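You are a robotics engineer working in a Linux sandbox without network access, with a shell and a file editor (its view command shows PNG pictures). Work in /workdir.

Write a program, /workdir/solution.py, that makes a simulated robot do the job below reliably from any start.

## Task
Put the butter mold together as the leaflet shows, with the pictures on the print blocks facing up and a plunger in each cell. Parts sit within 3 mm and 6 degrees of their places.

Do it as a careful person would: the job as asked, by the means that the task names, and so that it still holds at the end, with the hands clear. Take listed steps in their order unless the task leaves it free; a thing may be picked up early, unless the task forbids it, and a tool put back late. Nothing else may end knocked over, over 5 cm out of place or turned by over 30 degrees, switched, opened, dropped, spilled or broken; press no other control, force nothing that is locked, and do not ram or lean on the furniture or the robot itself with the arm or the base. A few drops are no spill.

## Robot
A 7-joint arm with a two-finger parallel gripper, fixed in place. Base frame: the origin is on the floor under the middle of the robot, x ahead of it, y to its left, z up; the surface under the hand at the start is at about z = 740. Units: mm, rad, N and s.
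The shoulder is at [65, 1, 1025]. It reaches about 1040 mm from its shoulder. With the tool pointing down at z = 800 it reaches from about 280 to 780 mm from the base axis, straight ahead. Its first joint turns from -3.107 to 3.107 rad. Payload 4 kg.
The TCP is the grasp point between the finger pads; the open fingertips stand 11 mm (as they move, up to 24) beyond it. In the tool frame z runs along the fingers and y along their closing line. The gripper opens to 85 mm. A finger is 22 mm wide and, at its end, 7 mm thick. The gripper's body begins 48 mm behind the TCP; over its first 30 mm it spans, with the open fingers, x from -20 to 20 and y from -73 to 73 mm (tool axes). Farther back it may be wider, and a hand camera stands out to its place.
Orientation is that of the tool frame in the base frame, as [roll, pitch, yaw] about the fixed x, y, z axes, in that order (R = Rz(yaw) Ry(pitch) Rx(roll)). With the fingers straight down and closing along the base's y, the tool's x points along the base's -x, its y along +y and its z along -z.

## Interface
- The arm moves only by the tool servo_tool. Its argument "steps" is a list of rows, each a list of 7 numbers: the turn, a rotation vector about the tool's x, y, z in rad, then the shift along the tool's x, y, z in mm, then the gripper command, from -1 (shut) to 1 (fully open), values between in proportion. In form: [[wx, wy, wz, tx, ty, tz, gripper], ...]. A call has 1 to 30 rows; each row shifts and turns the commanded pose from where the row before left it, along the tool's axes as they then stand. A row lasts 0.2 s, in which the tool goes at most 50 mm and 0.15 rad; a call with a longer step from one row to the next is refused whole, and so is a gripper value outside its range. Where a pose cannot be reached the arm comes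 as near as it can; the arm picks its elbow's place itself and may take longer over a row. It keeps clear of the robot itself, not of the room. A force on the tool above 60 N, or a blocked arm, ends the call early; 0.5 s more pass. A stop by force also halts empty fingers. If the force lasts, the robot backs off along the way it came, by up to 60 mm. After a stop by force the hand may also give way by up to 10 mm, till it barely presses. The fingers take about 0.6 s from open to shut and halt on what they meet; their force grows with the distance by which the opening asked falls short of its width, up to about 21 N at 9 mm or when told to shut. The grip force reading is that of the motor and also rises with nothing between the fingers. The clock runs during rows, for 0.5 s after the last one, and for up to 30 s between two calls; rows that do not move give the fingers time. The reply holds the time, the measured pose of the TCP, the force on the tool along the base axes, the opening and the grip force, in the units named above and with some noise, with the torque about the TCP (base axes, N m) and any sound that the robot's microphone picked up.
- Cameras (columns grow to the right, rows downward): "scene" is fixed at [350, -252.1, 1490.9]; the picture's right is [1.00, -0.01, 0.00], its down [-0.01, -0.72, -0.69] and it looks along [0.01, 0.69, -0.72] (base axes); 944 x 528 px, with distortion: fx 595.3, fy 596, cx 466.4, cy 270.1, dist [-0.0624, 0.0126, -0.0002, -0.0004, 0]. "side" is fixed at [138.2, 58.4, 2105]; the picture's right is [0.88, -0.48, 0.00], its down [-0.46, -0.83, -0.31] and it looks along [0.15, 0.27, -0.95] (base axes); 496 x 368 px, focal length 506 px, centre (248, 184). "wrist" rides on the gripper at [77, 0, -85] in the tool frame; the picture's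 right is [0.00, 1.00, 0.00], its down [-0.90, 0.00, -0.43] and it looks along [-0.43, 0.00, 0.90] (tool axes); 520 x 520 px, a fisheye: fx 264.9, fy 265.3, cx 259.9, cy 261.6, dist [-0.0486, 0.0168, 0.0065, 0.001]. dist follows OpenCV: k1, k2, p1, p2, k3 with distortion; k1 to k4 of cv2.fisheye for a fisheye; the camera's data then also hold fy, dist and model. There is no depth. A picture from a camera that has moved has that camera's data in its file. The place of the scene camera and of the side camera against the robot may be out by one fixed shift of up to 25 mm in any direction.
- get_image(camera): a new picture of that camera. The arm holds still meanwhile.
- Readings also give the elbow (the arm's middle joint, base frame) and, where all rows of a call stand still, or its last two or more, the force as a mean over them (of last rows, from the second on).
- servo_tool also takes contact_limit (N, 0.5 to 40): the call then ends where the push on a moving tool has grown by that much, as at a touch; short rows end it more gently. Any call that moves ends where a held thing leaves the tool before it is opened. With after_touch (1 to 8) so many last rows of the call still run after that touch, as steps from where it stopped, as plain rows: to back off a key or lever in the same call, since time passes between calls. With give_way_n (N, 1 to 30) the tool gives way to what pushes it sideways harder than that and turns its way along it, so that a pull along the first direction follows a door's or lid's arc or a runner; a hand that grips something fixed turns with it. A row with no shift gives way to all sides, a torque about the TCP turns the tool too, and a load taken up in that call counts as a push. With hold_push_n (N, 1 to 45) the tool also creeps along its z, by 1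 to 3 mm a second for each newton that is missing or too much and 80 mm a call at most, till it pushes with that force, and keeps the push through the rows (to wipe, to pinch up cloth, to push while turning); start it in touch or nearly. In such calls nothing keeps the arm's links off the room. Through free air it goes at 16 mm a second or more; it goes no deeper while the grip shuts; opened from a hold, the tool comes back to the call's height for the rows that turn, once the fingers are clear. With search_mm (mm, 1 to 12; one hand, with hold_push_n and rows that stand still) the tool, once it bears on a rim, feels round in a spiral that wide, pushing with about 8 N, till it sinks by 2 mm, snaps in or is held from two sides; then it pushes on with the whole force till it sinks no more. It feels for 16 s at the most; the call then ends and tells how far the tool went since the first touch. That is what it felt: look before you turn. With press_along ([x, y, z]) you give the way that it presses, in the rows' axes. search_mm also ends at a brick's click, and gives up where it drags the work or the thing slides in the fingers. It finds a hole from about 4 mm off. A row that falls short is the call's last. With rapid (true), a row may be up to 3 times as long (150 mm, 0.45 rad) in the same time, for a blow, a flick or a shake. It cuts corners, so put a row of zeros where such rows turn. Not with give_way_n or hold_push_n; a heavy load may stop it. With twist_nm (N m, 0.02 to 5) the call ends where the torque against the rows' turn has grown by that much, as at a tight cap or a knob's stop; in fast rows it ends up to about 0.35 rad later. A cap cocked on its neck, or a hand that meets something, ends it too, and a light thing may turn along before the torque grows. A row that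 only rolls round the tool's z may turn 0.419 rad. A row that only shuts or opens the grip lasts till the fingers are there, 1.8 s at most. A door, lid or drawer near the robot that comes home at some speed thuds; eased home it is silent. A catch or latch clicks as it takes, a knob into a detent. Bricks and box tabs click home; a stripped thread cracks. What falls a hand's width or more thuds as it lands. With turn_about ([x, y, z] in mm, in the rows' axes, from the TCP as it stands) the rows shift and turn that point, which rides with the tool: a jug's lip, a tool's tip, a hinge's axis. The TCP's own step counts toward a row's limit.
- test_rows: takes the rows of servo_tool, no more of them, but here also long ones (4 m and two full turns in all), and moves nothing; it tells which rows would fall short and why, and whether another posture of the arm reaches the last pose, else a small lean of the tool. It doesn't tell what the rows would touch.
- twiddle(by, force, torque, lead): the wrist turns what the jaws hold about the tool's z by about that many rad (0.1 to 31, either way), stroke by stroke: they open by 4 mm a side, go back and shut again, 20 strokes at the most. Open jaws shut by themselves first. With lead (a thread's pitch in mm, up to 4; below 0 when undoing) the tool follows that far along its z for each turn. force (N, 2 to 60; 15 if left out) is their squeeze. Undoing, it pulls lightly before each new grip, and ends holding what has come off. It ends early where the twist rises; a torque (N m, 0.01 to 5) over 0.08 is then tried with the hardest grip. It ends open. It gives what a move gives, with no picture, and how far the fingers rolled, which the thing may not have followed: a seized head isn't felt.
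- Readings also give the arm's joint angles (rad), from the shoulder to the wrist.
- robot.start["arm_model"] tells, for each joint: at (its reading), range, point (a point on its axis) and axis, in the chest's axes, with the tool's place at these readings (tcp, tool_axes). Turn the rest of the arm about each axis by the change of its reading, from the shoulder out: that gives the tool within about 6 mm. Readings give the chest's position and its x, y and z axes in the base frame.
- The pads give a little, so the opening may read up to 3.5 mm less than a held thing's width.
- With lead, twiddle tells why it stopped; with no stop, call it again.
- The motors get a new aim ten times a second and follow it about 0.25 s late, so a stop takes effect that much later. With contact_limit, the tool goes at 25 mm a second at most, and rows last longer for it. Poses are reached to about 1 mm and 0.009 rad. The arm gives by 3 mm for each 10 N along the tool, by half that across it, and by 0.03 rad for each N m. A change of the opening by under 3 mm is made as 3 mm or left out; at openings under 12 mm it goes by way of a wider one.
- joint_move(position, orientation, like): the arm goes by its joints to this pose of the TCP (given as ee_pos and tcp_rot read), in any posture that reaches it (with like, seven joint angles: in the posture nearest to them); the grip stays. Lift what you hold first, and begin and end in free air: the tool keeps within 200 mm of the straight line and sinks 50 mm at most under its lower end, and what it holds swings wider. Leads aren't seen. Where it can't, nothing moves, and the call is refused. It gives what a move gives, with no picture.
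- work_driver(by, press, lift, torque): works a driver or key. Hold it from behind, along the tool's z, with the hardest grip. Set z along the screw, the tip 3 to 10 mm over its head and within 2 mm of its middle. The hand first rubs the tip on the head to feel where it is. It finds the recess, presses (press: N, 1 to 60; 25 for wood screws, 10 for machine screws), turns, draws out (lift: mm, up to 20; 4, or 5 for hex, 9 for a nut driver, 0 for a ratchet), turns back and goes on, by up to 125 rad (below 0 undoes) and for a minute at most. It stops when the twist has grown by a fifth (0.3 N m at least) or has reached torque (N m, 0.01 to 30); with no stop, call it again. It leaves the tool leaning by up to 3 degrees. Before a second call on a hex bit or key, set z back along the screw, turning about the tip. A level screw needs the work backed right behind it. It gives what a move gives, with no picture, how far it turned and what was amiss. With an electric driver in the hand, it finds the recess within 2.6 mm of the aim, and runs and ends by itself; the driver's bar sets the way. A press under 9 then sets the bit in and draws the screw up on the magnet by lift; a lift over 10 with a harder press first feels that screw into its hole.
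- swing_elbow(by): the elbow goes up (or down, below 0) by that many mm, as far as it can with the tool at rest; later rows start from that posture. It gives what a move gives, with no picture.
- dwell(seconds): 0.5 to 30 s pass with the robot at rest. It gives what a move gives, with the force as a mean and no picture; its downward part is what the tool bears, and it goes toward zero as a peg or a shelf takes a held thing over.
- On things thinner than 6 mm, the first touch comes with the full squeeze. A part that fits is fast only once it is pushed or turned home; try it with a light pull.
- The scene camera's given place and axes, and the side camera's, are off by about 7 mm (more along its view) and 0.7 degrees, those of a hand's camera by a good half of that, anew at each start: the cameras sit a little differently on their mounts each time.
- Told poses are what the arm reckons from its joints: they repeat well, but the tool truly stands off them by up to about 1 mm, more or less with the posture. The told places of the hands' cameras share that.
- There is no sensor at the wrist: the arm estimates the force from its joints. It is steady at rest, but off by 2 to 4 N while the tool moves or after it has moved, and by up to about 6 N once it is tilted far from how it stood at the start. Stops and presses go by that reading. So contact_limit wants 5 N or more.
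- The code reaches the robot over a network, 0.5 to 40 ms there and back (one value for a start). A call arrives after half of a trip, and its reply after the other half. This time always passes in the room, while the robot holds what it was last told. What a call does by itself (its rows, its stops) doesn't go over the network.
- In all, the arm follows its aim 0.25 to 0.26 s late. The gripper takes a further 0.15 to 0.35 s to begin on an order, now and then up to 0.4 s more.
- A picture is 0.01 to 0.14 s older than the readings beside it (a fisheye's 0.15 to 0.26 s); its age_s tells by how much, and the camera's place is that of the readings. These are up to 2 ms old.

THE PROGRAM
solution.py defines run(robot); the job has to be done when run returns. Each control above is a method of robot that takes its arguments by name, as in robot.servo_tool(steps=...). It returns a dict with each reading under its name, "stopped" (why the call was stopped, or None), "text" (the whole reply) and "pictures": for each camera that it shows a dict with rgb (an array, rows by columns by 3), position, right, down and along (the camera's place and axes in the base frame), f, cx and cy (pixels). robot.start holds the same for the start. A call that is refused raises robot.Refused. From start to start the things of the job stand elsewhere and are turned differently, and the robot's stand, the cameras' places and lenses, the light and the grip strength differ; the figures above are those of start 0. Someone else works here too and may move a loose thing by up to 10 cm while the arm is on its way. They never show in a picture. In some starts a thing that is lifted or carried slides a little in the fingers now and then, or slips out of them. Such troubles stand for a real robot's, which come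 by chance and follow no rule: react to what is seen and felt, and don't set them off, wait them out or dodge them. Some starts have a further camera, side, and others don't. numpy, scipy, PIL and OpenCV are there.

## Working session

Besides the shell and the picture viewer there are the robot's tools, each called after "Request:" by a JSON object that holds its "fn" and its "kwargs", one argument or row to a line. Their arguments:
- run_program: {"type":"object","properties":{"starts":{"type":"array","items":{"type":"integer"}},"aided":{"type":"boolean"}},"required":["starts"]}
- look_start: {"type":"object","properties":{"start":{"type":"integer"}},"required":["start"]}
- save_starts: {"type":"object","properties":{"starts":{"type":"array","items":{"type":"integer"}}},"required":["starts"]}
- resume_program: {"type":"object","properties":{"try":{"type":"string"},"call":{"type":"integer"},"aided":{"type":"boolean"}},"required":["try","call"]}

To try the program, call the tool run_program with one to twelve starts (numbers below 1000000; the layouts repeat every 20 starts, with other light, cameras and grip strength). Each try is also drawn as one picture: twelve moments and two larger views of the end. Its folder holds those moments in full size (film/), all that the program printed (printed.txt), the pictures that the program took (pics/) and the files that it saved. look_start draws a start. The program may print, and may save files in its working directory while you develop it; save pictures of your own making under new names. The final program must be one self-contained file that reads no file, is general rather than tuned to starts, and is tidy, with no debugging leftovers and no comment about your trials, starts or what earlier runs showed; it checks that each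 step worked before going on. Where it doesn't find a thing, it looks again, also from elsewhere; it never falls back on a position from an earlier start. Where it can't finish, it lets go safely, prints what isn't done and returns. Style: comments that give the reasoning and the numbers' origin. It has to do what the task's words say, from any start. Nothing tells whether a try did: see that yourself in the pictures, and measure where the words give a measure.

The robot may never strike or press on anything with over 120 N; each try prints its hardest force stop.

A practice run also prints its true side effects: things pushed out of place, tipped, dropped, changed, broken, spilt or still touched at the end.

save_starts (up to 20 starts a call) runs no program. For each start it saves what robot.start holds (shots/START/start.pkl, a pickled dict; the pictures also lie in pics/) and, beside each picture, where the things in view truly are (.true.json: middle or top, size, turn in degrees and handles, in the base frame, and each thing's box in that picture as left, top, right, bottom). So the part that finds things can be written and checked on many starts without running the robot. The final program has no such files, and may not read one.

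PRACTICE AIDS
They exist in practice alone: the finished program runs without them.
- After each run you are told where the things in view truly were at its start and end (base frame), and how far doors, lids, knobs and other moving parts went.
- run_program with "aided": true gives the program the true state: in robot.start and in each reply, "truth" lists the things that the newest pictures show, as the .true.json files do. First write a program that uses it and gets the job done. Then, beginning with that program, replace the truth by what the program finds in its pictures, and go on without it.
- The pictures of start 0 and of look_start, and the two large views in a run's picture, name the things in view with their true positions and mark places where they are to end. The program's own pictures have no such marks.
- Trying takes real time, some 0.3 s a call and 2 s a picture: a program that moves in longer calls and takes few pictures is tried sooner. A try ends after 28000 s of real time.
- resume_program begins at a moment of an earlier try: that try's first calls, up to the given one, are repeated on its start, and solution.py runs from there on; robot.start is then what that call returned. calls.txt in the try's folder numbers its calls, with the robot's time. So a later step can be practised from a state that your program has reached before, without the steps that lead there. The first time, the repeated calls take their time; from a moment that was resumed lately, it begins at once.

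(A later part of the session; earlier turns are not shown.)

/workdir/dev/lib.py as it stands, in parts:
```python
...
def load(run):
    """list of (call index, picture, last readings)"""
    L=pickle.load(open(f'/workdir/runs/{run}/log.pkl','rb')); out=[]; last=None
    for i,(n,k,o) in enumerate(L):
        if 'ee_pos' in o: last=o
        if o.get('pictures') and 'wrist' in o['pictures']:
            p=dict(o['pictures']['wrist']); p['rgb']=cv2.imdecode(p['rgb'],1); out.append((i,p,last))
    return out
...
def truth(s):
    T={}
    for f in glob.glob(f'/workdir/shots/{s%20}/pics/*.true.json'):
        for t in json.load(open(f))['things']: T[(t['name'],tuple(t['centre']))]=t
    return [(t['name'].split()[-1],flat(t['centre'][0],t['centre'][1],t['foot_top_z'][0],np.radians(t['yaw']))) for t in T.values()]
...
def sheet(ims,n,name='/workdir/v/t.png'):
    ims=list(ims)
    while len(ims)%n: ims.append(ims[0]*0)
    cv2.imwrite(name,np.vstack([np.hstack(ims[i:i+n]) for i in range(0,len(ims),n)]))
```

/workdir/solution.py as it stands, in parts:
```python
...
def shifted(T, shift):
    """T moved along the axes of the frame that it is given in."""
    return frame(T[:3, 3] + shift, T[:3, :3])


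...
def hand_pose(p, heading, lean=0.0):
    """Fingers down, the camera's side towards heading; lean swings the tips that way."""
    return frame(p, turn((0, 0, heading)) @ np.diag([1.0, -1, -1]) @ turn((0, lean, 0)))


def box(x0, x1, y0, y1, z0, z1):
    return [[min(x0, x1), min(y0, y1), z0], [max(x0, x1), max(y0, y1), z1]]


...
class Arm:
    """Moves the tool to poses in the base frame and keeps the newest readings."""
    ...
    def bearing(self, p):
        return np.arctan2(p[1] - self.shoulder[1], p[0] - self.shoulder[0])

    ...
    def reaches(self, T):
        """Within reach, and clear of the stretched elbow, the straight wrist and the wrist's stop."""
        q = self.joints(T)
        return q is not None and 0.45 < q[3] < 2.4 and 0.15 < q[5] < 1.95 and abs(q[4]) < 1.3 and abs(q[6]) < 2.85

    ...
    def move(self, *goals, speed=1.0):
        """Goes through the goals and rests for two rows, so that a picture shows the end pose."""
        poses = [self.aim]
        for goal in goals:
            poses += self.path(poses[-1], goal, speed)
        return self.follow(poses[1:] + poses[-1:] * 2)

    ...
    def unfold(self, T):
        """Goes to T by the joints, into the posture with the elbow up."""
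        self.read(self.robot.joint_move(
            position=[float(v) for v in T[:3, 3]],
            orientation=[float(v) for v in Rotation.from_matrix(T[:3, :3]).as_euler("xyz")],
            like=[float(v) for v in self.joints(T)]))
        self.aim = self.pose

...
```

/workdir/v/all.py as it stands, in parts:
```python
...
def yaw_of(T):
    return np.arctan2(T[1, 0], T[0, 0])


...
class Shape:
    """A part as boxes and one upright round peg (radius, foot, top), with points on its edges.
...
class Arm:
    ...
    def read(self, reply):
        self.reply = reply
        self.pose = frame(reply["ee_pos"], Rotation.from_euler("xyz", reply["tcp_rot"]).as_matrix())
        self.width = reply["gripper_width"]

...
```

```bash
cd /workdir && cat src/25_parts.py src/30_arm.py dev/footer.py dev/lib.py dev/cal.py dev/collect.py
```

```text
# ---------------------------------------------------------------- the parts

def make_shapes(slot_in=21.5, slot_out=34.5, slot_end=146.5, floor=16, pocket=20, pitch=53.8, rib=5.3, groove=5.5,
                land=1, notch0=123, notch1=138.4, notch=56, leg=34.6, bar0=22, bar1=34, knob=6.9, foot=13, handle=8,
                bl=158, bw=58, bh=24, sl=145.7, st=6, sh=62, dt=4.7, dw=26.1, dh=66, kw=21, kh=20, cw=43.3, ct=7, ch=53,
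                pw=20.8, ph=71, last=102.2):
    g = pitch * np.arange(-2, 3)
    both = (-1, 1)
    base = [box(-bl, bl, -bw, bw, 0, floor), box(-slot_end, slot_end, -slot_in, slot_in, floor, pocket)]
    base += [box(-bl, bl, s * slot_out, s * bw, floor, bh) for s in both]
    base += [box(s * slot_end, s * bl, -slot_out, slot_out, floor, bh) for s in both]
    base += [box(s * last, s * slot_end, -slot_in, slot_in, pocket, bh) for s in both]
    base += [box(x - rib, x + rib, -slot_in, slot_in, pocket, bh) for x in g[1:-1]]
    board = [box(-notch0, notch0, -st, land, 0, sh)]
    board += [box(x + groove, x + pitch - groove, land, st, 0, sh) for x in g[:-1]]
    for s in both:
        board += [box(s * (g[-1] + groove), s * notch0, land, st, 0, sh), box(s * notch0, s * notch1, -st, st, 0, notch),
                  box(s * notch1, s * sl, -st, st, 0, sh)]
    clamp = [box(-ct, ct, -cw, cw, bar0, bar1)] + [box(-ct, ct, s * leg, s * cw, 0, bar0) for s in both]
    return dict(base=Shape("base", base, spacing=4), board=Shape("board", board, spacing=3),
                divider=Shape("divider", [box(-dt, dt, -dw, dw, 0, dh)]),
                block=Shape("block", [box(-kw, kw, -kw, kw, 0, kh)]),
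                clamp=Shape("clamp", clamp, (knob, bar1, ch)),
                plunger=Shape("plunger", [box(-pw, pw, -pw, pw, 0, foot)], (handle, foot, ph)))


# ---------------------------------------------------------------- the arm

class Arm:
    """Moves the tool to poses in the base frame and keeps the newest readings."""

    def __init__(self, robot):
        self.robot = robot
        self.read(robot.start)
        self.aim = self.pose
        self.grip = 1.0
        model = robot.start["arm_model"]
        points = np.array(model["point"]) + robot.start["chest position"]
        self.shoulder = np.array([points[0, 0], points[0, 1], points[1, 2]])
        self.upper = np.linalg.norm(points[3] - points[1])
        self.fore = np.linalg.norm(points[5] - points[3])
        self.hand = np.linalg.norm(np.array(model["tcp"]) - model["point"][5])

    def read(self, reply):
        self.reply = reply
        self.pose = frame(reply["ee_pos"], Rotation.from_euler("xyz", reply["tcp_rot"]).as_matrix())
        self.width = reply["gripper_width"]

    def bearing(self, p):
        return np.arctan2(p[1] - self.shoulder[1], p[0] - self.shoulder[0])

    def joints(self, T):
        """The joint angles for T with the elbow straight up, or None beyond the reach."""
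        wrist = T[:3, 3] - self.hand * T[:3, 2]
        way = wrist - self.shoulder
        far = np.linalg.norm(way)
        bend = (far ** 2 - self.upper ** 2 - self.fore ** 2) / (2 * self.upper * self.fore)
        if abs(bend) > 1:
            return None
        q1, q4 = self.bearing(wrist), np.arccos(bend)
        q2 = np.arccos(way[2] / far) - np.arctan2(self.fore * np.sin(q4), self.upper + self.fore * bend)
        M = (turn((0, 0, q1)) @ turn((0, q2 + q4, 0))).T @ T[:3, :3]
        q5, q6 = np.arctan2(M[1, 2], M[0, 2]), np.arccos(np.clip(M[2, 2], -1, 1))
        q7 = wrap(np.pi - np.arctan2(M[2, 1], -M[2, 0]))
        return np.array([q1, q2, 0, q4, -q5, q6, q7])

    def reaches(self, T):
        """Within reach, and clear of the stretched elbow, the straight wrist and the wrist's stop."""
        q = self.joints(T)
        return q is not None and 0.45 < q[3] < 2.4 and 0.15 < q[5] < 1.95 and abs(q[4]) < 1.3 and abs(q[6]) < 2.85

    def path(self, start, goal, speed=1.0):
        """Poses a row apart along a straight line, eased at both ends.

        The wrist turns the way round that does not cross its stop, which lies where the
        camera points at the robot.
        """
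        headings = [np.arctan2(T[0, 1], -T[1, 1]) for T in (start, goal)]
        wrists = [wrap(h - self.bearing(T[:3, 3])) for h, T in zip(headings, (start, goal))]
        swing = wrists[1] - wrists[0] + wrap(self.bearing(goal[:3, 3]) - self.bearing(start[:3, 3]))
        lean = rotvec_of((turn((0, 0, swing)) @ start[:3, :3]).T @ goal[:3, :3])
        shift = goal[:3, 3] - start[:3, 3]
        # The easing peaks at 1.5 times the mean step; a row takes 50 mm and 0.15 rad at most.
        rows = max(np.linalg.norm(shift) / 32, (abs(swing) + np.linalg.norm(lean)) / 0.095)
        s = np.linspace(0, 1, int(rows / speed) + 2)[1:]
        return [frame(start[:3, 3] + u * shift, turn((0, 0, u * swing)) @ start[:3, :3] @ turn(u * lean))
                for u in s * s * (3 - 2 * s)]

    def follow(self, poses, **options):
        """Runs through the poses, one a row. Returns why it stopped early, or None."""
        for first in range(0, len(poses), 30):
            rows = []
            for T in poses[first:first + 30]:
                step = inverse(self.aim) @ T
                rows.append([float(v) for v in (*rotvec_of(step[:3, :3]), *step[:3, 3], self.grip)])
                self.aim = T
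            self.read(self.robot.servo_tool(steps=rows, **options))
            if self.reply["stopped"] or np.linalg.norm(self.pose[:3, 3] - self.aim[:3, 3]) > 4:
                self.aim = self.pose
                return self.reply["stopped"] or "fell short"
        return None

    def move(self, *goals, speed=1.0):
        """Goes through the goals and rests for two rows, so that a picture shows the end pose."""
        poses = [self.aim]
        for goal in goals:
            poses += self.path(poses[-1], goal, speed)
        return self.follow(poses[1:] + poses[-1:] * 2)

    def set_opening(self, width):
        self.grip = float(np.clip(width / 42.5 - 1, -1, 1))
        self.follow([self.aim])

    def unfold(self, T):
        """Goes to T by the joints, into the posture with the elbow up."""
        self.read(self.robot.joint_move(
            position=[float(v) for v in T[:3, 3]],
            orientation=[float(v) for v in Rotation.from_matrix(T[:3, :3]).as_euler("xyz")],
            like=[float(v) for v in self.joints(T)]))
        self.aim = self.pose


# ======== development only: record every call
import pickle as _pk, time as _tm, traceback as _tb
_run = run
class _Rec:
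    def __init__(s, r): s._r = r; s.start = r.start; s.Refused = r.Refused; s.log = [("start", {}, s._pack(r.start))]
    def _pack(s, o):
        o = dict(o)
        if o.get("pictures"):
            o["pictures"] = {c: {**p, "rgb": cv2.imencode(".png", p["rgb"])[1]} for c, p in o["pictures"].items()}
        return o
    def __getattr__(s, n):
        f = getattr(s._r, n)
        def g(**k):
            o = f(**k); s.log.append((n, k, s._pack(o))); return o
        return g
REC = None
def run(robot):
    global REC
    REC = _Rec(robot); t = _tm.time(); c = _tm.process_time()
    np.set_printoptions(precision=2, suppress=True, linewidth=200)
    try: _run(REC)
    finally:
        _pk.dump(REC.log, open("log.pkl", "wb"))
        open("time.txt", "w").write("%.0f s real, %.0f s cpu\n" % (_tm.time() - t, _tm.process_time() - c))
import glob,pickle,sys,os
_src=''.join(open(f).read() for f in sorted(glob.glob('/workdir/src/*.py')))
exec(compile(_src,'/workdir/v/all.py','exec'))
open('/workdir/v/all.py','w').write(_src)
np.set_printoptions(precision=2,suppress=True,linewidth=200)
def load(run):
    """list of (call index, picture, last readings)"""
    L=pickle.load(open(f'/workdir/runs/{run}/log.pkl','rb')); out=[]; last=None
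    for i,(n,k,o) in enumerate(L):
        if 'ee_pos' in o: last=o
        if o.get('pictures') and 'wrist' in o['pictures']:
            p=dict(o['pictures']['wrist']); p['rgb']=cv2.imdecode(p['rgb'],1); out.append((i,p,last))
    return out
def toolT(r): return frame(r['ee_pos'],Rotation.from_euler('xyz',r['tcp_rot']).as_matrix())
def camT(p):
    U,_,V=np.linalg.svd(np.array([p['right'],p['down'],p['along']],float).T); return frame(p['position'],U@V)
import json
def truth(s):
    T={}
    for f in glob.glob(f'/workdir/shots/{s%20}/pics/*.true.json'):
        for t in json.load(open(f))['things']: T[(t['name'],tuple(t['centre']))]=t
    return [(t['name'].split()[-1],flat(t['centre'][0],t['centre'][1],t['foot_top_z'][0],np.radians(t['yaw']))) for t in T.values()]
def draw(view,items,others=(),k=3,crop=None):
    im=cv2.resize(view.rgb[:,:,::-1],None,fx=k,fy=k,interpolation=cv2.INTER_CUBIC); P=[]
    for i,(sh,T) in enumerate(items):
        e=Edges(sh,T,view,list(others)+[x for j,x in enumerate(items) if j!=i],3)
        for p,c in zip(e.pixels,e.crowded):
            cv2.circle(im,tuple(np.rint(((p+.5)*k-.5)*16).astype(int)),16,(255,255,0) if c else (255,0,255),-1,cv2.LINE_AA,4); P.append(p)
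    if crop and P:
        c=(np.min(P,0)+np.max(P,0))/2*k; im=cv2.getRectSubPix(im,(crop,crop),tuple(np.rint(c)))
    return im
def sheet(ims,n,name='/workdir/v/t.png'):
    ims=list(ims)
    while len(ims)%n: ims.append(ims[0]*0)
    cv2.imwrite(name,np.vstack([np.hstack(ims[i:i+n]) for i in range(0,len(ims),n)]))
exec(open('/workdir/dev/lib.py').read())
S=make_shapes()
NOM=frame((76.7,0,-84.5),turn((-0.349,-0.3485,1.5425)))
def calibrate(views,T,mount,verbose=True):
    # views: tool poses fixed; unknown base (x,y,z,yaw) + mount
    for spread in (3,2,1.5,1,0.8,0.8):
        H=np.diag(np.r_[np.zeros(3)+1e-6,1e10,1e10,1e-6,np.ones(3)/16,np.ones(3)/0.007**2]); g=np.zeros(12); res=[]
        for v in views:
            v.camera=v.tool@mount
            e=Edges(S['base'],T,v,(),int(2.5*spread)+1); o,w=e.weights(spread)
            J=np.c_[e.slopes(T),np.stack([e.moves(T,s) for s in np.eye(6)*1e-3],1)/1e-3]
            H+=J.T@(J*w[:,None]); g+=J.T@(o*w); res.append(np.sqrt((w*o*o).sum()/w.sum()))
        d=np.linalg.solve(H,g); T=stepped(T,d[:6]); mount=stepped(mount,d[6:])
    for v in views: v.camera=v.tool@mount
    if verbose: print('rms',np.array(res)); print('base',T[:3,3],np.degrees(yaw_of(T)),'mount',mount[:3,3],1000*rotvec_of(mount[:3,:3]@NOM[:3,:3].T))
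    return T,mount
def prep(run,mode,n=15):
    s=int(run.split('start')[1]); P=load(run); T0=[T for n,T in truth(s) if n=='base'][0]
    views=[]
    for i,p,r in P:
        tool=toolT(r) if mode==0 else camT(p)@inverse(NOM)
        views.append(View(p,tool@NOM,tool,r['gripper_width']))
    vs=views[2:n]
    # rough mount from per-view fits
    A=[];b=[]
    for v in vs:
        T=snap(S['base'],T0,[v],(),8,0.02); A.append(np.c_[np.eye(2),-v.tool[:2,:2]]); b.append(T[:2,3])
    x=np.linalg.lstsq(np.vstack(A),np.concatenate(b),rcond=None)[0]
    T=T0.copy(); T[:2,3]=x[:2]; mount=shifted(NOM,[x[2],x[3],0])
    T,mount=calibrate(vs,T,mount)
    for v in views: v.camera=v.tool@mount
    return views,vs,T,mount
if __name__=='__main__':
  for run in ('005_start0','005_start5','005_start12'):
    for mode in (0,1):
        print(run,mode); views,vs,T,mount=prep(run,mode)
        D=[]
        for v in vs:
            T1,q=fit(S['base'],T,[v],(),(5,5,5,.02,.02,.02)); d=inverse(T)@T1; D.append(np.r_[d[:3,3],1000*rotvec_of(d[:3,:3]),q])
        print('scatter',np.std(D,0),'q',np.mean(D,0)[-1])
  sheet([draw(v,[(S['base'],T)],k=2) for v in vs[8:10]],2)

def run(robot):
    a=Arm(robot); T=robot.start['truth']
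    g=lambda n:[t for t in T if n in t['name']]
    def look(p,h,lean=0):
        G=hand_pose(p,h,lean)
        if not a.reaches(G): print('skip',p,h); return
        r=a.move(G); robot.get_image(camera='wrist')
        q=np.array(a.reply['joint angles'])
        if r or np.abs(q-a.joints(G)).max()>0.3: print(r,q,a.joints(G))
    def at(c,h,z,lean=0,back=0):
        look(np.array([c[0]-back*np.cos(h),c[1]-back*np.sin(h),z]),h,lean)
    b=np.array(g('base')[0]['centre']); by=np.radians(g('base')[0]['yaw']); az=a.bearing(b)
    u=np.array([np.cos(az),np.sin(az),0])
    a.unfold(hand_pose([*(b-80*u)[:2],1050],az))
    robot.get_image(camera='wrist')
    for dh in (0,1.4,2.7,-1.4,-2.7): at(b,az+dh,900,0,40)
    at(b,az-1.4,880,0.3,0); at(b,az+1.4,880,0.3,0); at(b,az+1.4,880,-0.25,70)
    ex=np.array([np.cos(by),np.sin(by),0])
    for k in range(4):
        h=by+k*np.pi/2
        at(b,h,820,0,20)
    h=by+np.pi/2 if abs(wrap(by+np.pi/2-az))<2.8 else by-np.pi/2
    for s in (-1,1): at(b+s*100*ex,h,810,0,20)
    at(b,h,950)
    c=np.mean([t['centre'] for t in g('divider')],0); y=np.radians(g('divider')[0]['yaw']); ex=np.array([np.cos(y),np.sin(y),0]); ey=np.array([-ex[1],ex[0],0])
    at(c,y,950,0,80)
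    for s in (-1,0):
        for h in (y,y+np.pi/2,y-np.pi/2):
            for off in (0,100): at(c+s*100*ex+off*ey,h,845,0,10)
    at(c,y,950,0,80)
    c=np.mean([t['centre'] for t in g('plunger')+g('clamp')],0); az=a.bearing(c)
    at(b,a.bearing(b),1000,0,100)
    for dh in (0,1.5,-1.5): at(c,az+dh,930,0,0)
    for t in g('clamp')+g('plunger')[:1]:
        y=np.radians(t['yaw'])
        for k in range(4): at(t['centre'],y+k*np.pi/2+(0.5 if k>1 else 0),845,0,-15)
    at(c,az,950)
```

View /workdir/start0/pics/000_scene.png

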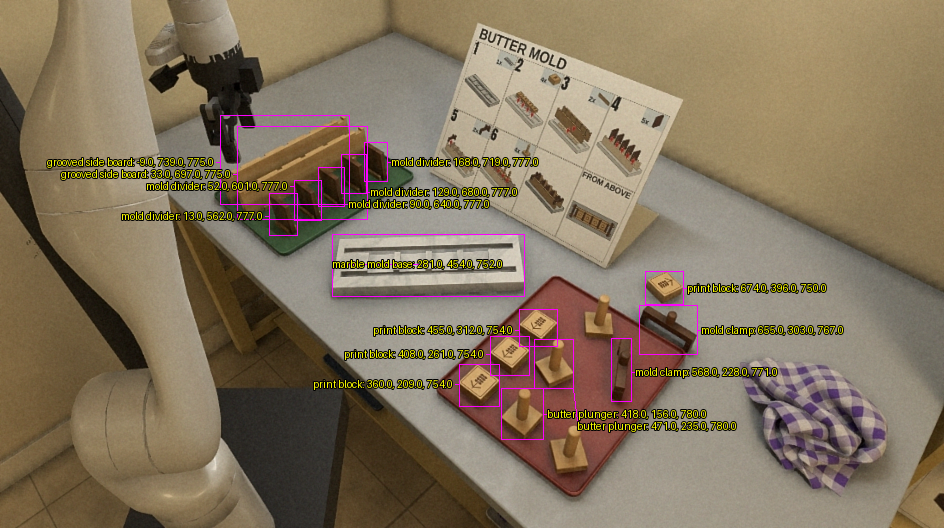

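View /workdir/start0/pics/000_wrist.png

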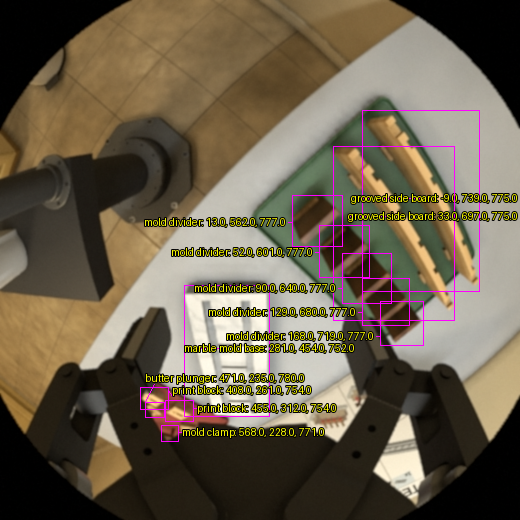

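```bash
cd /workdir && cat dev/g.py dev/shape.py && ls shots/0 shots/0/pics runs/005_start0 runs/005_start0/film | head -60; cat shots/0/pics/*scene.true.json | head -c 1500
```

```text
import numpy as np, cv2, pickle
from scipy.spatial.transform import Rotation as Rot
def camT(p):
    R=np.array([p['right'],p['down'],p['along']],float).T
    U,_,V=np.linalg.svd(R); return U@V, np.array(p['position'],float)
def proj(p,X,Rt=None):
    R,t=Rt or camT(p)
    c=(np.asarray(X,float)-t)@R
    r=np.hypot(c[...,0],c[...,1])+1e-9
    if p.get('model')=='fisheye':
        th=np.arctan2(r,c[...,2]); k=p['dist']; t2=th*th
        s=th*(1+t2*(k[0]+t2*(k[1]+t2*(k[2]+t2*k[3]))))/r
    else:
        k=p.get('dist',np.zeros(5)); r2=(r/c[...,2])**2
        s=(1+k[0]*r2+k[1]*r2*r2)/c[...,2]
    return np.stack([p['cx']+p['f']*s*c[...,0],p['cy']+p.get('fy',p['f'])*s*c[...,1]],-1)
def ortho(p,o,ex,ey,w,h,res,Rt=None):
    u=(np.arange(int(w/res))+.5)*res-w/2; v=-((np.arange(int(h/res))+.5)*res-h/2)
    X=np.array(o)+u[None,:,None]*np.array(ex)+v[:,None,None]*np.array(ey)
    uv=proj(p,X,Rt).astype(np.float32)
    return cv2.remap(np.ascontiguousarray(p['rgb'][:,:,::-1]),uv[...,0],uv[...,1],cv2.INTER_CUBIC)
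def grid(im,w,h,res,step=10):
    im=im.copy()
    for x in np.arange(-int(w/2/step)*step,w/2,step):
        c=int((x+w/2)/res); cv2.line(im,(c,0),(c,8),(0,0,255),1); 
        if x%(2*step)==0: cv2.putText(im,'%d'%x,(c-8,20),0,0.35,(0,0,255))
    for y in np.arange(-int(h/2/step)*step,h/2,step):
        c=int((h/2-y)/res); cv2.line(im,(0,c),(8,c),(0,0,255),1); cv2.putText(im,'%d'%y,(10,c+4),0,0.35,(0,0,255))
    return im
import sys; sys.path.insert(0,'/workdir/dev')
src=open('/workdir/dev/cal.py').read().split("if __name__")[0]; exec(src)
from scipy.spatial import cKDTree
import inspect
D0={k:v.default for k,v in inspect.signature(make_shapes).parameters.items()}
def shapefit(name,keys,obs,D,spreads=(2,2,1.5,1.5,1,1,1)):
    # obs: list of [T, views, others]
    D=dict(D)
    for spread in spreads:
        sh=make_shapes(**D)[name]; per=[make_shapes(**{**D,k:D[k]+1e-4})[name] for k in keys]
        n=len(keys); N=n+6*len(obs); H=np.eye(N)*1e-2; g=np.zeros(N)
        for j,(T,vs,others) in enumerate(obs):
            idx=np.r_[np.arange(n),n+6*j+np.arange(6)]
            H[idx[-4:-1],idx[-4:-1]]+=np.array([1e3,1e5,1e5])
            for v in vs:
                e=Edges(sh,T,v,others,int(2.5*spread)+1)
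                if len(e.points)<10: continue
                o,w=e.weights(spread); eye=apply(inverse(T),v.eye); p0=sh.outline(eye)[0]; ii=cKDTree(p0).query(e.points)[1]
                cols=[]
                for s in per:
                    p1=s.outline(eye)[0]
                    d=(p1[cKDTree(p1).query(e.points)[1]]-e.points); d[np.linalg.norm(d,axis=1)>1e-3]=0
                    cols.append(((v.project(apply(T,e.points+d))-e.pixels)*e.normal).sum(1)/1e-4)
                J=np.c_[np.array(cols).T,e.slopes(T)]
                H[np.ix_(idx,idx)]+=J.T@(J*w[:,None]); g[idx]+=J.T@(o*w)
        d=np.linalg.solve(H,g)
        for i,k in enumerate(keys): D[k]+=d[i]
        for j,ob in enumerate(obs): ob[0]=stepped(ob[0],d[n+6*j:n+6*j+6])
    print(name,{k:round(float(D[k]),2) for k in keys})
    return D
if __name__=='__main__':
  ims=[]
  for run in ('005_start0','005_start5','005_start12'):
    views,vs,T,mount=prep(run,0); tr=truth(int(run.split('start')[1])); dz=T[2,3]-740
    shapefit('base',['slot_in','slot_out','slot_end','pocket','pitch','rib','last','bw'],[[T,vs,()]],D0,(1.5,1,1,1))
    things=[(S[n],shifted(T,(0,0,dz))) for n,T in tr if n!='base']
    def near(T): return [v for v in views[15:] if np.linalg.norm(v.eye-T[:3,3])<240]
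    for i,(sh,T) in enumerate(things):
        o=things[:i]+things[i+1:]
        if near(T): things[i]=(sh,fit(sh,T,near(T),o,(2,2,.1,.001,.001,.02))[0])
    for name,keys in (('board',['pitch','groove','land','notch0','notch1','notch','sl','st','sh']),('divider',['dt','dw','dh']),('block',['kw','kh']),('clamp',['leg','bar0','bar1','knob','cw','ct','ch']),('plunger',['foot','handle','pw','ph'])):
        obs=[[T,near(T),things[:i]+things[i+1:]] for i,(sh,T) in enumerate(things) if sh.name==name and near(T)]
        D=shapefit(name,keys,obs,D0)
        if run.endswith('12') and name in('clamp','plunger','board'):
            for v in sorted(obs[0][1],key=lambda v:np.linalg.norm(v.eye-obs[0][0][:3,3]))[1:4]: ims.append(draw(v,[(make_shapes(**D)[name],obs[0][0])],obs[0][2],3,600))
  sheet(ims,3)
runs/005_start0:
calls.txt
film
film.png
log.pkl
pics
printed.txt
solution.py
time.txt

runs/005_start0/film:
00_0s.png
01_11s.png
02_40s.png
03_54s.png
04_77s.png
05_96s.png
06_110s.png
07_132s.png
08_147s.png
09_165s.png
10_199s.png
11_221s.png

shots/0:
pics
start.pkl

shots/0/pics:
000_scene.json
000_scene.png
000_scene.true.json
000_side.json
000_side.png
000_side.true.json
000_wrist.json
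000_wrist.png
000_wrist.true.json
{"time_s": 0.0, "things": [{"name": "marble mold base", "centre": [281.0, 454.0, 752.0], "size": [316.0, 116.0, 24.0], "yaw": 1.0, "tilt": 0, "foot_top_z": [740.0, 764.0], "box": [332, 234, 524, 296]}, {"name": "print block", "centre": [360.0, 209.0, 754.0], "size": [42.0, 42.0, 20.0], "yaw": -42.0, "tilt": 0, "foot_top_z": [744.0, 764.0], "box": [459, 364, 499, 406]}, {"name": "print block", "centre": [408.0, 261.0, 754.0], "size": [42.0, 42.0, 20.0], "yaw": -42.0, "tilt": 0, "foot_top_z": [744.0, 764.0], "box": [490, 336, 529, 375]}, {"name": "print block", "centre": [455.0, 312.0, 754.0], "size": [42.0, 42.0, 20.0], "yaw": -42.0, "tilt": 0, "foot_top_z": [744.0, 764.0], "box": [519, 309, 557, 346]}, {"name": "print block", "centre": [674.0, 396.0, 750.0], "size": [42.0, 42.0, 20.0], "yaw": 118.0, "tilt": 0, "foot_top_z": [740.0, 760.0], "box": [645, 271, 683, 304]}, {"name": "grooved side board", "centre": [-9.0, 739.0, 775.0], "size": [292.0, 12.0, 62.0], "yaw": 45.0, "tilt": 0, "foot_top_z": [744.0, 806.0], "box": [220, 115, 349, 204]}, {"name": "grooved side board", "centre": [33.0, 697.0, 775.0], "size": [292.0, 12.0, 62.0], "yaw": 45.0, "tilt": 0, "foot_top_z": [744.0, 806.0], "box": [237, 126, 367, 219]}, {"name": "mold divider", "centre": [13.0, 562.0, 777.0], "size": [10.0, 53.0, 66.0], "yaw": 45.0, "tilt": 0, "foot_top_z": [744.0, 810.0], "box": [269, 193, 297, 235]}, {"name": "mold divider", "centre": [52.0, 601.0, 777.0], "size": [10.0, 53.0, 66.0], "yaw": 45.0,
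```

```bash
cd /workdir && export OMP_NUM_THREADS=1 OPENBLAS_NUM_THREADS=1 && cat > v/a.py <<'E'
exec(open('/workdir/dev/lib.py').read())
ims=[]
for run in ('005_start0','005_start5','005_start12'):
    P=load(run); print(run,len(P),[ (i,np.round(r['ee_pos'][2])) for i,(j,p,r) in enumerate(P)])
    sel=[i for i,(j,p,r) in enumerate(P) if abs(r['ee_pos'][2]-930)<3]
    ims+=[P[i][1]['rgb'][:,:,::-1] for i in [1]+sel[:2]]
sheet(ims,3)
E
python3 v/a.py
```

```text
005_start0 46 [(0, np.float64(985.0)), (1, np.float64(1050.0)), (2, np.float64(900.0)), (3, np.float64(900.0)), (4, np.float64(899.0)), (5, np.float64(900.0)), (6, np.float64(900.0)), (7, np.float64(880.0)), (8, np.float64(880.0)), (9, np.float64(880.0)), (10, np.float64(820.0)), (11, np.float64(820.0)), (12, np.float64(820.0)), (13, np.float64(820.0)), (14, np.float64(810.0)), (15, np.float64(810.0)), (16, np.float64(950.0)), (17, np.float64(949.0)), (18, np.float64(845.0)), (19, np.float64(844.0)), (20, np.float64(844.0)), (21, np.float64(844.0)), (22, np.float64(844.0)), (23, np.float64(844.0)), (24, np.float64(844.0)), (25, np.float64(844.0)), (26, np.float64(844.0)), (27, np.float64(845.0)), (28, np.float64(950.0)), (29, np.float64(1000.0)), (30, np.float64(930.0)), (31, np.float64(930.0)), (32, np.float64(930.0)), (33, np.float64(846.0)), (34, np.float64(845.0)), (35, np.float64(846.0)), (36, np.float64(846.0)), (37, np.float64(846.0)), (38, np.float64(846.0)), (39, np.float64(845.0)), (40, np.float64(845.0)), (41, np.float64(846.0)), (42, np.float64(846.0)), (43, np.float64(845.0)), (44, np.float64(846.0)), (45, np.float64(951.0))]
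005_start5 45 [(0, np.float64(1067.0)), (1, np.float64(1050.0)), (2, np.float64(900.0)), (3, np.float64(900.0)), (4, np.float64(900.0)), (5, np.float64(900.0)), (6, np.float64(900.0)), (7, np.float64(880.0)), (8, np.float64(880.0)), (9, np.float64(880.0)), (10, np.float64(821.0)), (11, np.float64(820.0)), (12, np.float64(820.0)), (13, np.float64(810.0)), (14, np.float64(810.0)), (15, np.float64(950.0)), (16, np.float64(949.0)), (17, np.float64(844.0)), (18, np.float64(844.0)), (19, np.float64(844.0)), (20, np.float64(844.0)), (21, np.float64(845.0)), (22, np.float64(844.0)), (23, np.float64(844.0)), (24, np.float64(845.0)), (25, np.float64(845.0)), (26, np.float64(844.0)), (27, np.float64(845.0)), (28, np.float64(845.0)), (29, np.float64(950.0)), (30, np.float64(1000.0)), (31, np.float64(930.0)), (32, np.float64(930.0)), (33, np.float64(930.0)), (34, np.float64(845.0)), (35, np.float64(845.0)), (36, np.float64(846.0)), (37, np.float64(845.0)), (38, np.float64(845.0)), (39, np.float64(845.0)), (40, np.float64(845.0)), (41, np.float64(845.0)), (42, np.float64(845.0)), (43, np.float64(844.0)), (44, np.float64(950.0))]
005_start12 46 [(0, np.float64(1020.0)), (1, np.float64(1050.0)), (2, np.float64(900.0)), (3, np.float64(900.0)), (4, np.float64(900.0)), (5, np.float64(900.0)), (6, np.float64(899.0)), (7, np.float64(880.0)), (8, np.float64(879.0)), (9, np.float64(880.0)), (10, np.float64(819.0)), (11, np.float64(819.0)), (12, np.float64(820.0)), (13, np.float64(819.0)), (14, np.float64(809.0)), (15, np.float64(810.0)), (16, np.float64(950.0)), (17, np.float64(950.0)), (18, np.float64(844.0)), (19, np.float64(844.0)), (20, np.float64(844.0)), (21, np.float64(844.0)), (22, np.float64(845.0)), (23, np.float64(845.0)), (24, np.float64(845.0)), (25, np.float64(844.0)), (26, np.float64(844.0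)), (27, np.float64(844.0)), (28, np.float64(844.0)), (29, np.float64(844.0)), (30, np.float64(949.0)), (31, np.float64(1000.0)), (32, np.float64(929.0)), (33, np.float64(930.0)), (34, np.float64(930.0)), (35, np.float64(845.0)), (36, np.float64(846.0)), (37, np.float64(845.0)), (38, np.float64(844.0)), (39, np.float64(844.0)), (40, np.float64(845.0)), (41, np.float64(845.0)), (42, np.float64(845.0)), (43, np.float64(845.0)), (44, np.float64(845.0)), (45, np.float64(950.0))]
```

View /workdir/v/t.png

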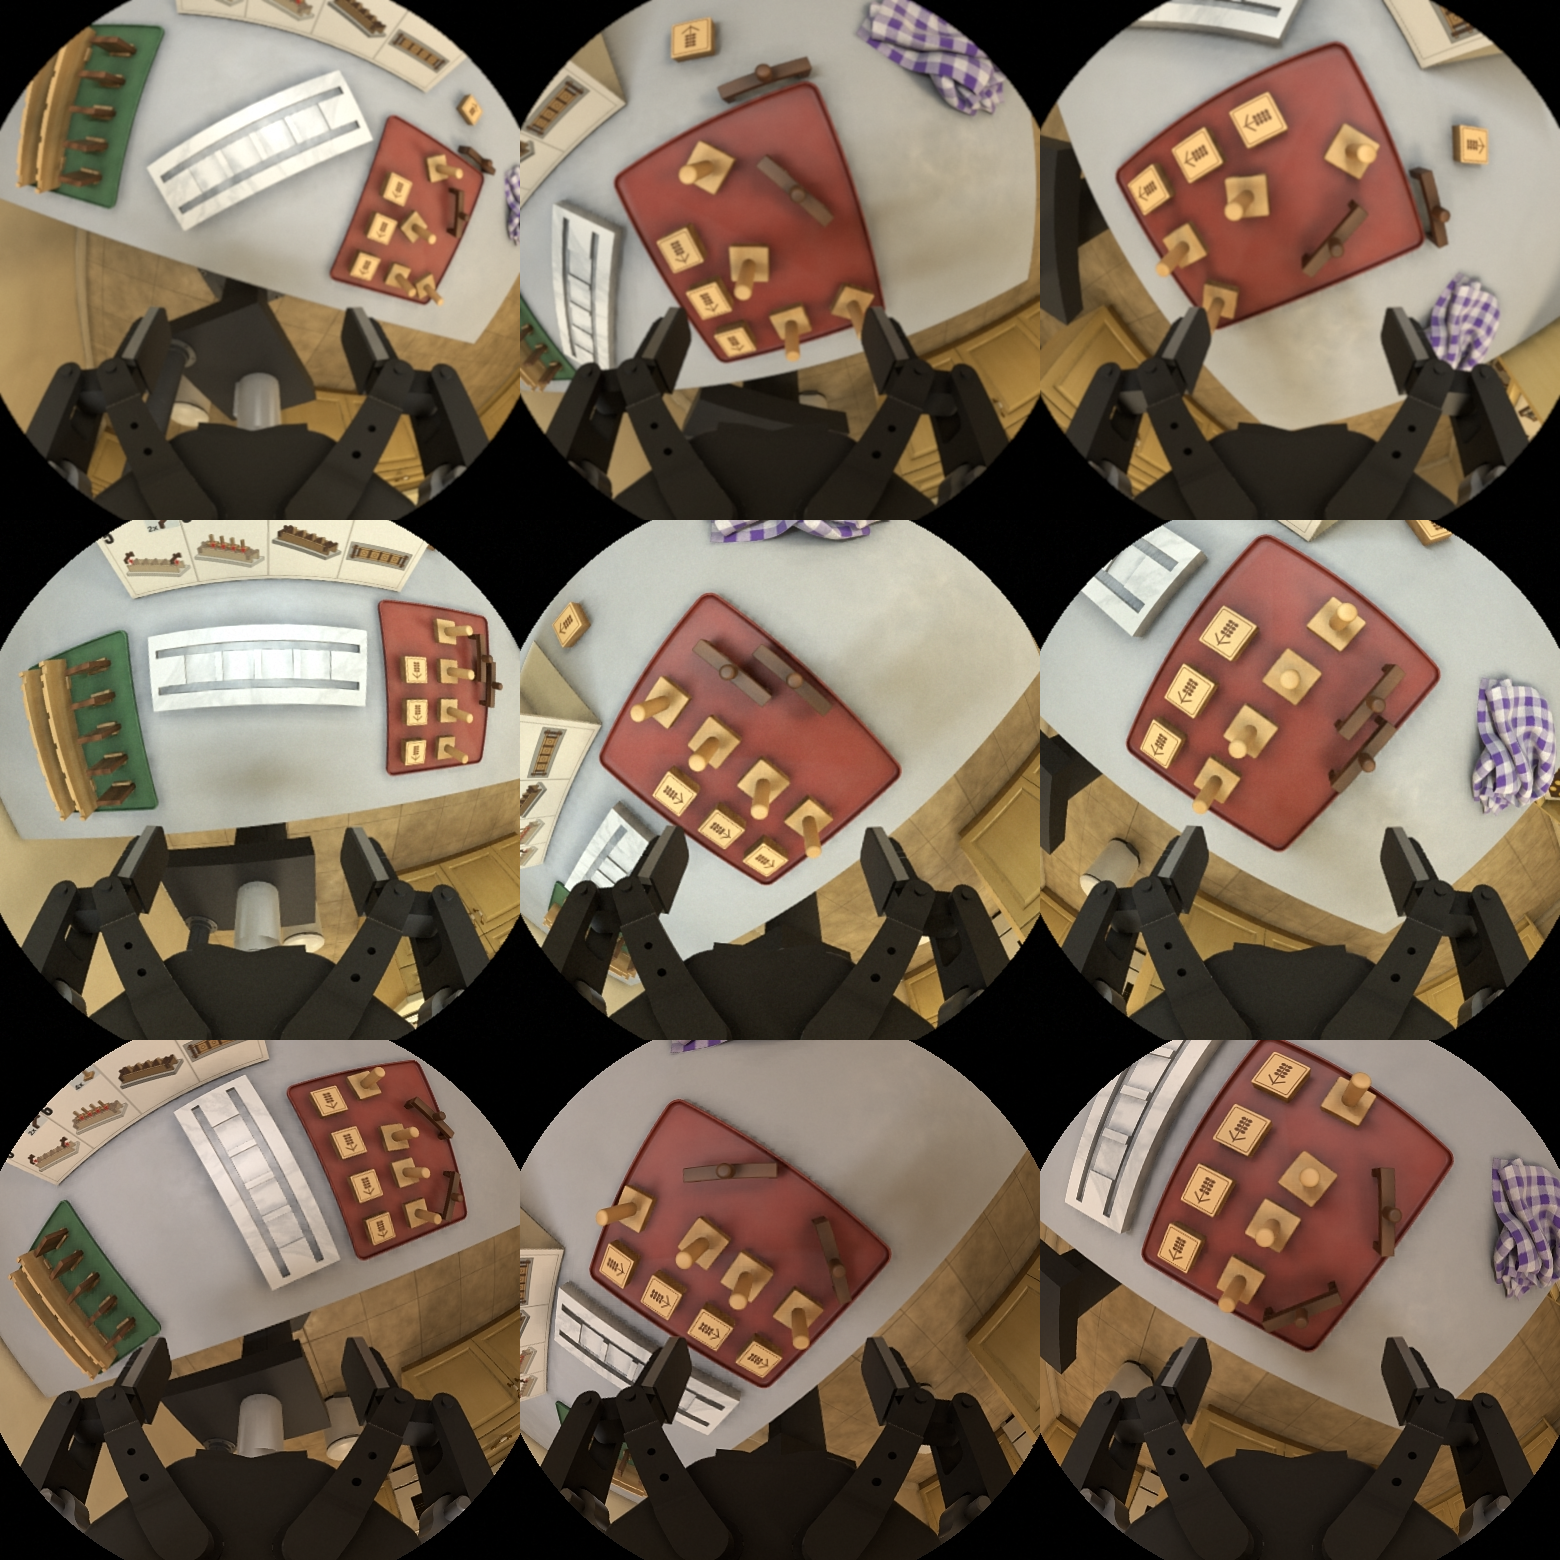

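```bash
cd /workdir && export OMP_NUM_THREADS=1 OPENBLAS_NUM_THREADS=1 && cat > v/a.py <<'E'
exec(open('/workdir/dev/lib.py').read())
for s in range(20):
    st=pickle.load(open(f'shots/{s}/start.pkl','rb')); tr=truth(s)
    b=[T for n,T in tr if n=='base'][0]
    sh=np.array(st['arm_model']['point'])[0]+st['chest position']
    pol=lambda p:(round(np.hypot(*(p[:2]-sh[:2]))),round(np.degrees(np.arctan2(p[1]-sh[1],p[0]-sh[0]))))
    g=np.mean([T[:3,3] for n,T in tr if n in('divider','board')],0); r=np.mean([T[:3,3] for n,T in tr if n in('block','plunger','clamp')],0)
    print(s,np.round(st['ee_pos']),np.array(st['joint angles']),'sh',np.round(sh[:2]),np.round(st['chest position'][2]),'base',pol(b[:3,3]),round(np.degrees(yaw_of(b))),'g',pol(g),'r',pol(r),list(st['pictures']))
E
python3 v/a.py
```

```text
0 [  8. 497. 985.] [ 1.67  0.5  -0.    1.4   0.    1.25  1.47] sh [60. -0.] 1025.0 base (505, 64) 1 g (663, 89) r (513, 31) ['scene', 'wrist', 'side']
1 [ 435.  148. 1091.] [-0.38  0.41 -1.13  1.44  0.37  1.52  2.4 ] sh [60.  0.] 1025.0 base (608, 52) -51 g (642, 80) r (566, 21) ['scene', 'wrist', 'side']
2 [492. -23. 990.] [ 0.79  0.69  1.46  1.66 -0.69  1.44 -2.39] sh [60. -0.] 1025.0 base (577, 46) -48 g (604, 76) r (591, 16) ['scene', 'wrist', 'side']
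3 [ 526.   90. 1032.] [-0.43  0.65 -1.15  1.36  0.59  1.49  2.46] sh [60.  0.] 1025.0 base (532, 36) 23 g (554, 68) r (609, 12) ['scene', 'wrist', 'side']
4 [ 274. -324. 1074.] [-0.99  0.19  0.    1.56  0.    1.4  -2.15] sh [60. -0.] 1025.0 base (502, -4) -90 g (492, 33) r (527, -39) ['scene', 'wrist', 'side']
5 [ 511.  -62. 1067.] [ 0.23  0.37  0.56  1.38 -0.19  1.45 -2.82] sh [60.  0.] 1025.0 base (468, -8) 83 g (475, 29) r (573, -42) ['scene', 'wrist', 'side']
6 [ 460.    6. 1086.] [-0.84  0.66 -1.59  1.46  0.67  1.67  2.46] sh [60.  0.] 1025.0 base (528, 39) 63 g (556, 65) r (661, 8) ['scene', 'wrist', 'side']
7 [510. 187. 999.] [-0.01  0.55 -0.67  1.39  0.34  1.32  2.47] sh [60.  0.] 1025.0 base (537, 46) -143 g (604, 78) r (588, 21) ['scene', 'wrist', 'side']
8 [ 108.  423. 1093.] [ 1.48  0.27  0.04  1.39 -0.01  1.48  1.7 ] sh [60. -0.] 1025.0 base (526, 66) 45 g (635, 86) r (508, 23) ['scene', 'wrist', 'side']
9 [ 340.  363. 1054.] [ 0.9   0.36 -0.01  1.39  0.    1.39  2.23] sh [60.  0.] 1025.0 base (538, 58) 133 g (624, 85) r (508, 23) ['scene', 'wrist', 'side']
10 [ 460.   -6. 1052.] [ 2.2  -0.76  1.42  1.61  0.76  1.64  2.38] sh [60.  0.] 1025.0 base (421, 9) -92 g (562, 42) r (473, -31) ['scene', 'wrist', 'side']
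11 [ 375.  361. 1026.] [ 0.93  0.42  0.12  1.39 -0.05  1.33  2.33] sh [60.  0.] 1025.0 base (518, 36) -16 g (518, 70) r (594, 5) ['scene', 'wrist', 'side']
12 [ 482.  159. 1020.] [-0.16  0.48 -0.81  1.48  0.35  1.33  2.46] sh [60.  0.] 1025.0 base (458, -23) -176 g (450, 27) r (535, -45) ['scene', 'wrist', 'side']
13 [ 254.  383. 1021.] [ 1.08  0.31 -0.02  1.56  0.01  1.26  2.04] sh [60.  0.] 1025.0 base (540, 54) -45 g (599, 84) r (525, 17) ['scene', 'wrist', 'side']
14 [ 417.   77. 1094.] [-0.76  0.43 -1.43  1.54  0.42  1.54  2.47] sh [60. -0.] 1025.0 base (514, 59) -141 g (611, 76) r (591, 17) ['scene', 'wrist', 'side']
15 [ 538.  -72. 1008.] [ 0.28  0.5   0.7   1.42 -0.32  1.33 -2.71] sh [60. -0.] 1025.0 base (425, 11) -132 g (541, 44) r (477, -28) ['scene', 'wrist', 'side']
16 [ 460.   13. 1042.] [-0.81  0.81 -1.7   1.58  0.81  1.66  2.29] sh [60.  0.] 1025.0 base (563, 53) -130 g (634, 70) r (632, 16) ['scene', 'wrist', 'side']
17 [304. 345. 988.] [ 0.94  0.33 -0.02  1.66  0.01  1.16  2.18] sh [60.  0.] 1025.0 base (599, 52) 148 g (619, 80) r (554, 20) ['scene', 'wrist', 'side']
18 [ 321.  330. 1033.] [ 0.87  0.28 -0.04  1.56  0.01  1.29  2.23] sh [60.  0.] 1025.0 base (488, 42) -86 g (518, 75) r (567, 9) ['scene', 'wrist', 'side']
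19 [ 344.  304. 1016.] [ 0.78  0.29 -0.05  1.61  0.01  1.24  2.31] sh [60.  0.] 1025.0 base (474, 45) -124 g (589, 82) r (525, 19) ['scene', 'wrist', 'side']
```

```bash
cd /workdir && cat > src/25_parts.py <<'E'


# ---------------------------------------------------------------- the parts
# Sizes were measured by laying the edges onto close pictures; rounded edges make the loose
# parts look up to half a millimetre slimmer than they are.

BOTH = (-1, 1)
PITCH = 54.0
GROOVES = PITCH * np.arange(-2, 3)
CELLS = PITCH * (np.arange(4) - 1.5)

BASE = Shape("base", [box(-158, 158, -58, 58, 0, 16), box(-146.5, 146.5, -21.4, 21.4, 16, 19.2)]
             + [box(-158, 158, s * 34.55, s * 58, 16, 24) for s in BOTH]
             + [box(s * 146.5, s * 158, -34.55, 34.55, 16, 24) for s in BOTH]
             + [box(s * 102.9, s * 146.5, -21.4, 21.4, 19.2, 24) for s in BOTH]
             + [box(x - 4.95, x + 4.95, -21.4, 21.4, 19.2, 24) for x in GROOVES[1:-1]], spacing=4)
BOARD = Shape("board", [box(-123.1, 123.1, -5.9, 1, 0, 62)]
              + [box(x - 21.55, x + 21.55, 1, 5.9, 0, 62) for x in CELLS]
              + [box(s * 113.45, s * 123.1, 1, 5.9, 0, 62) for s in BOTH]
              + [box(s * 123.1, s * 138.3, -5.9, 5.9, 0, 56) for s in BOTH]
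              + [box(s * 138.3, s * 145.6, -5.9, 5.9, 0, 62) for s in BOTH], spacing=3)
DIVIDER = Shape("divider", [box(-4.6, 4.6, -26, 26, 0, 65.8)], spacing=2)
BLOCK = Shape("block", [box(-21, 21, -21, 21, 0, 19.8)])
CLAMP = Shape("clamp", [box(-6.8, 6.8, -43.2, 43.2, 22.5, 34)]
              + [box(-6.8, 6.8, s * 34.65, s * 43.2, 0, 22.5) for s in BOTH], peg=(6.8, 34, 52.8), spacing=2)
PLUNGER = Shape("plunger", [box(-20.7, 20.7, -20.7, 20.7, 0, 13.5)], peg=(7.9, 13.5, 70.6))
E
sed -i 's/^S=make_shapes()/S={s.name:s for s in (BASE,BOARD,DIVIDER,BLOCK,CLAMP,PLUNGER)}/' dev/cal.py
cat > dev/collect.py <<'E'

def run(robot):
    a=Arm(robot); T=robot.start['truth']
    g=lambda n:[t for t in T if n in t['name']]
    def look(p,h,lean=0):
        p=np.array(p,float); u=np.r_[np.cos(a.bearing(p)),np.sin(a.bearing(p)),0]
        while not a.reaches(hand_pose(p,h,lean)): p=p-10*u
        r=a.move(hand_pose(p,h,lean)); robot.get_image(camera='wrist')
        if r: print(r)
    sc=robot.start['pictures']['scene']; p=np.array(sc['position']); d=np.array(sc['along']); aim=p+d*(740-p[2])/d[2]
    az=a.bearing(aim); pol=lambda r,az,z:np.array([a.shoulder[0]+r*np.cos(az),a.shoulder[1]+r*np.sin(az),z])
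    a.move(shifted(a.pose,(0,0,max(0,1090-a.pose[2,3]))))
    try: a.unfold(hand_pose(pol(430,az,1090),az,0.35))
    except robot.Refused as e: print('refused',e)
    print(np.round(a.reply['joint angles'],2))
    for k in (0,-0.45,0.45): look(pol(430,az+k,1090),az+k,0.35)
    robot.get_image(camera='scene')
    b=np.array(g('base')[0]['centre']); az=a.bearing(b)
    def at(c,h,z,lean=0,back=0):
        look(np.array([c[0]-back*np.cos(h),c[1]-back*np.sin(h),z]),h,lean)
    at(b,az,1000,0,40)
    for dh,z,lean,back in ((0,900,0,40),(1.3,880,0.3,0),(2.6,900,0,40),(0.6,840,0,20),(-1.3,880,-0.2,70),(-2.6,900,0,40)): at(b,az+dh,z,lean,back)
    at(b,az,1000,0,40)
    for names in (('divider','board'),('plunger','clamp','block')):
        c=np.mean([np.mean([t['centre'] for t in g(n)],0) for n in names if g(n)],0); az=a.bearing(c); u=np.array([np.cos(az),np.sin(az),0])
        at(c,az,960,0.25,60)
        at(c,az+1.4,950,0,0); at(c-90*u,az,950,0,0); at(c,az-1.4,950,0,0); at(c,az,960,0,0)
        at(c,az,1040,0,60)
E
cat src/*.py dev/collect.py dev/footer.py > solution.py
```

```text
(no output)
```

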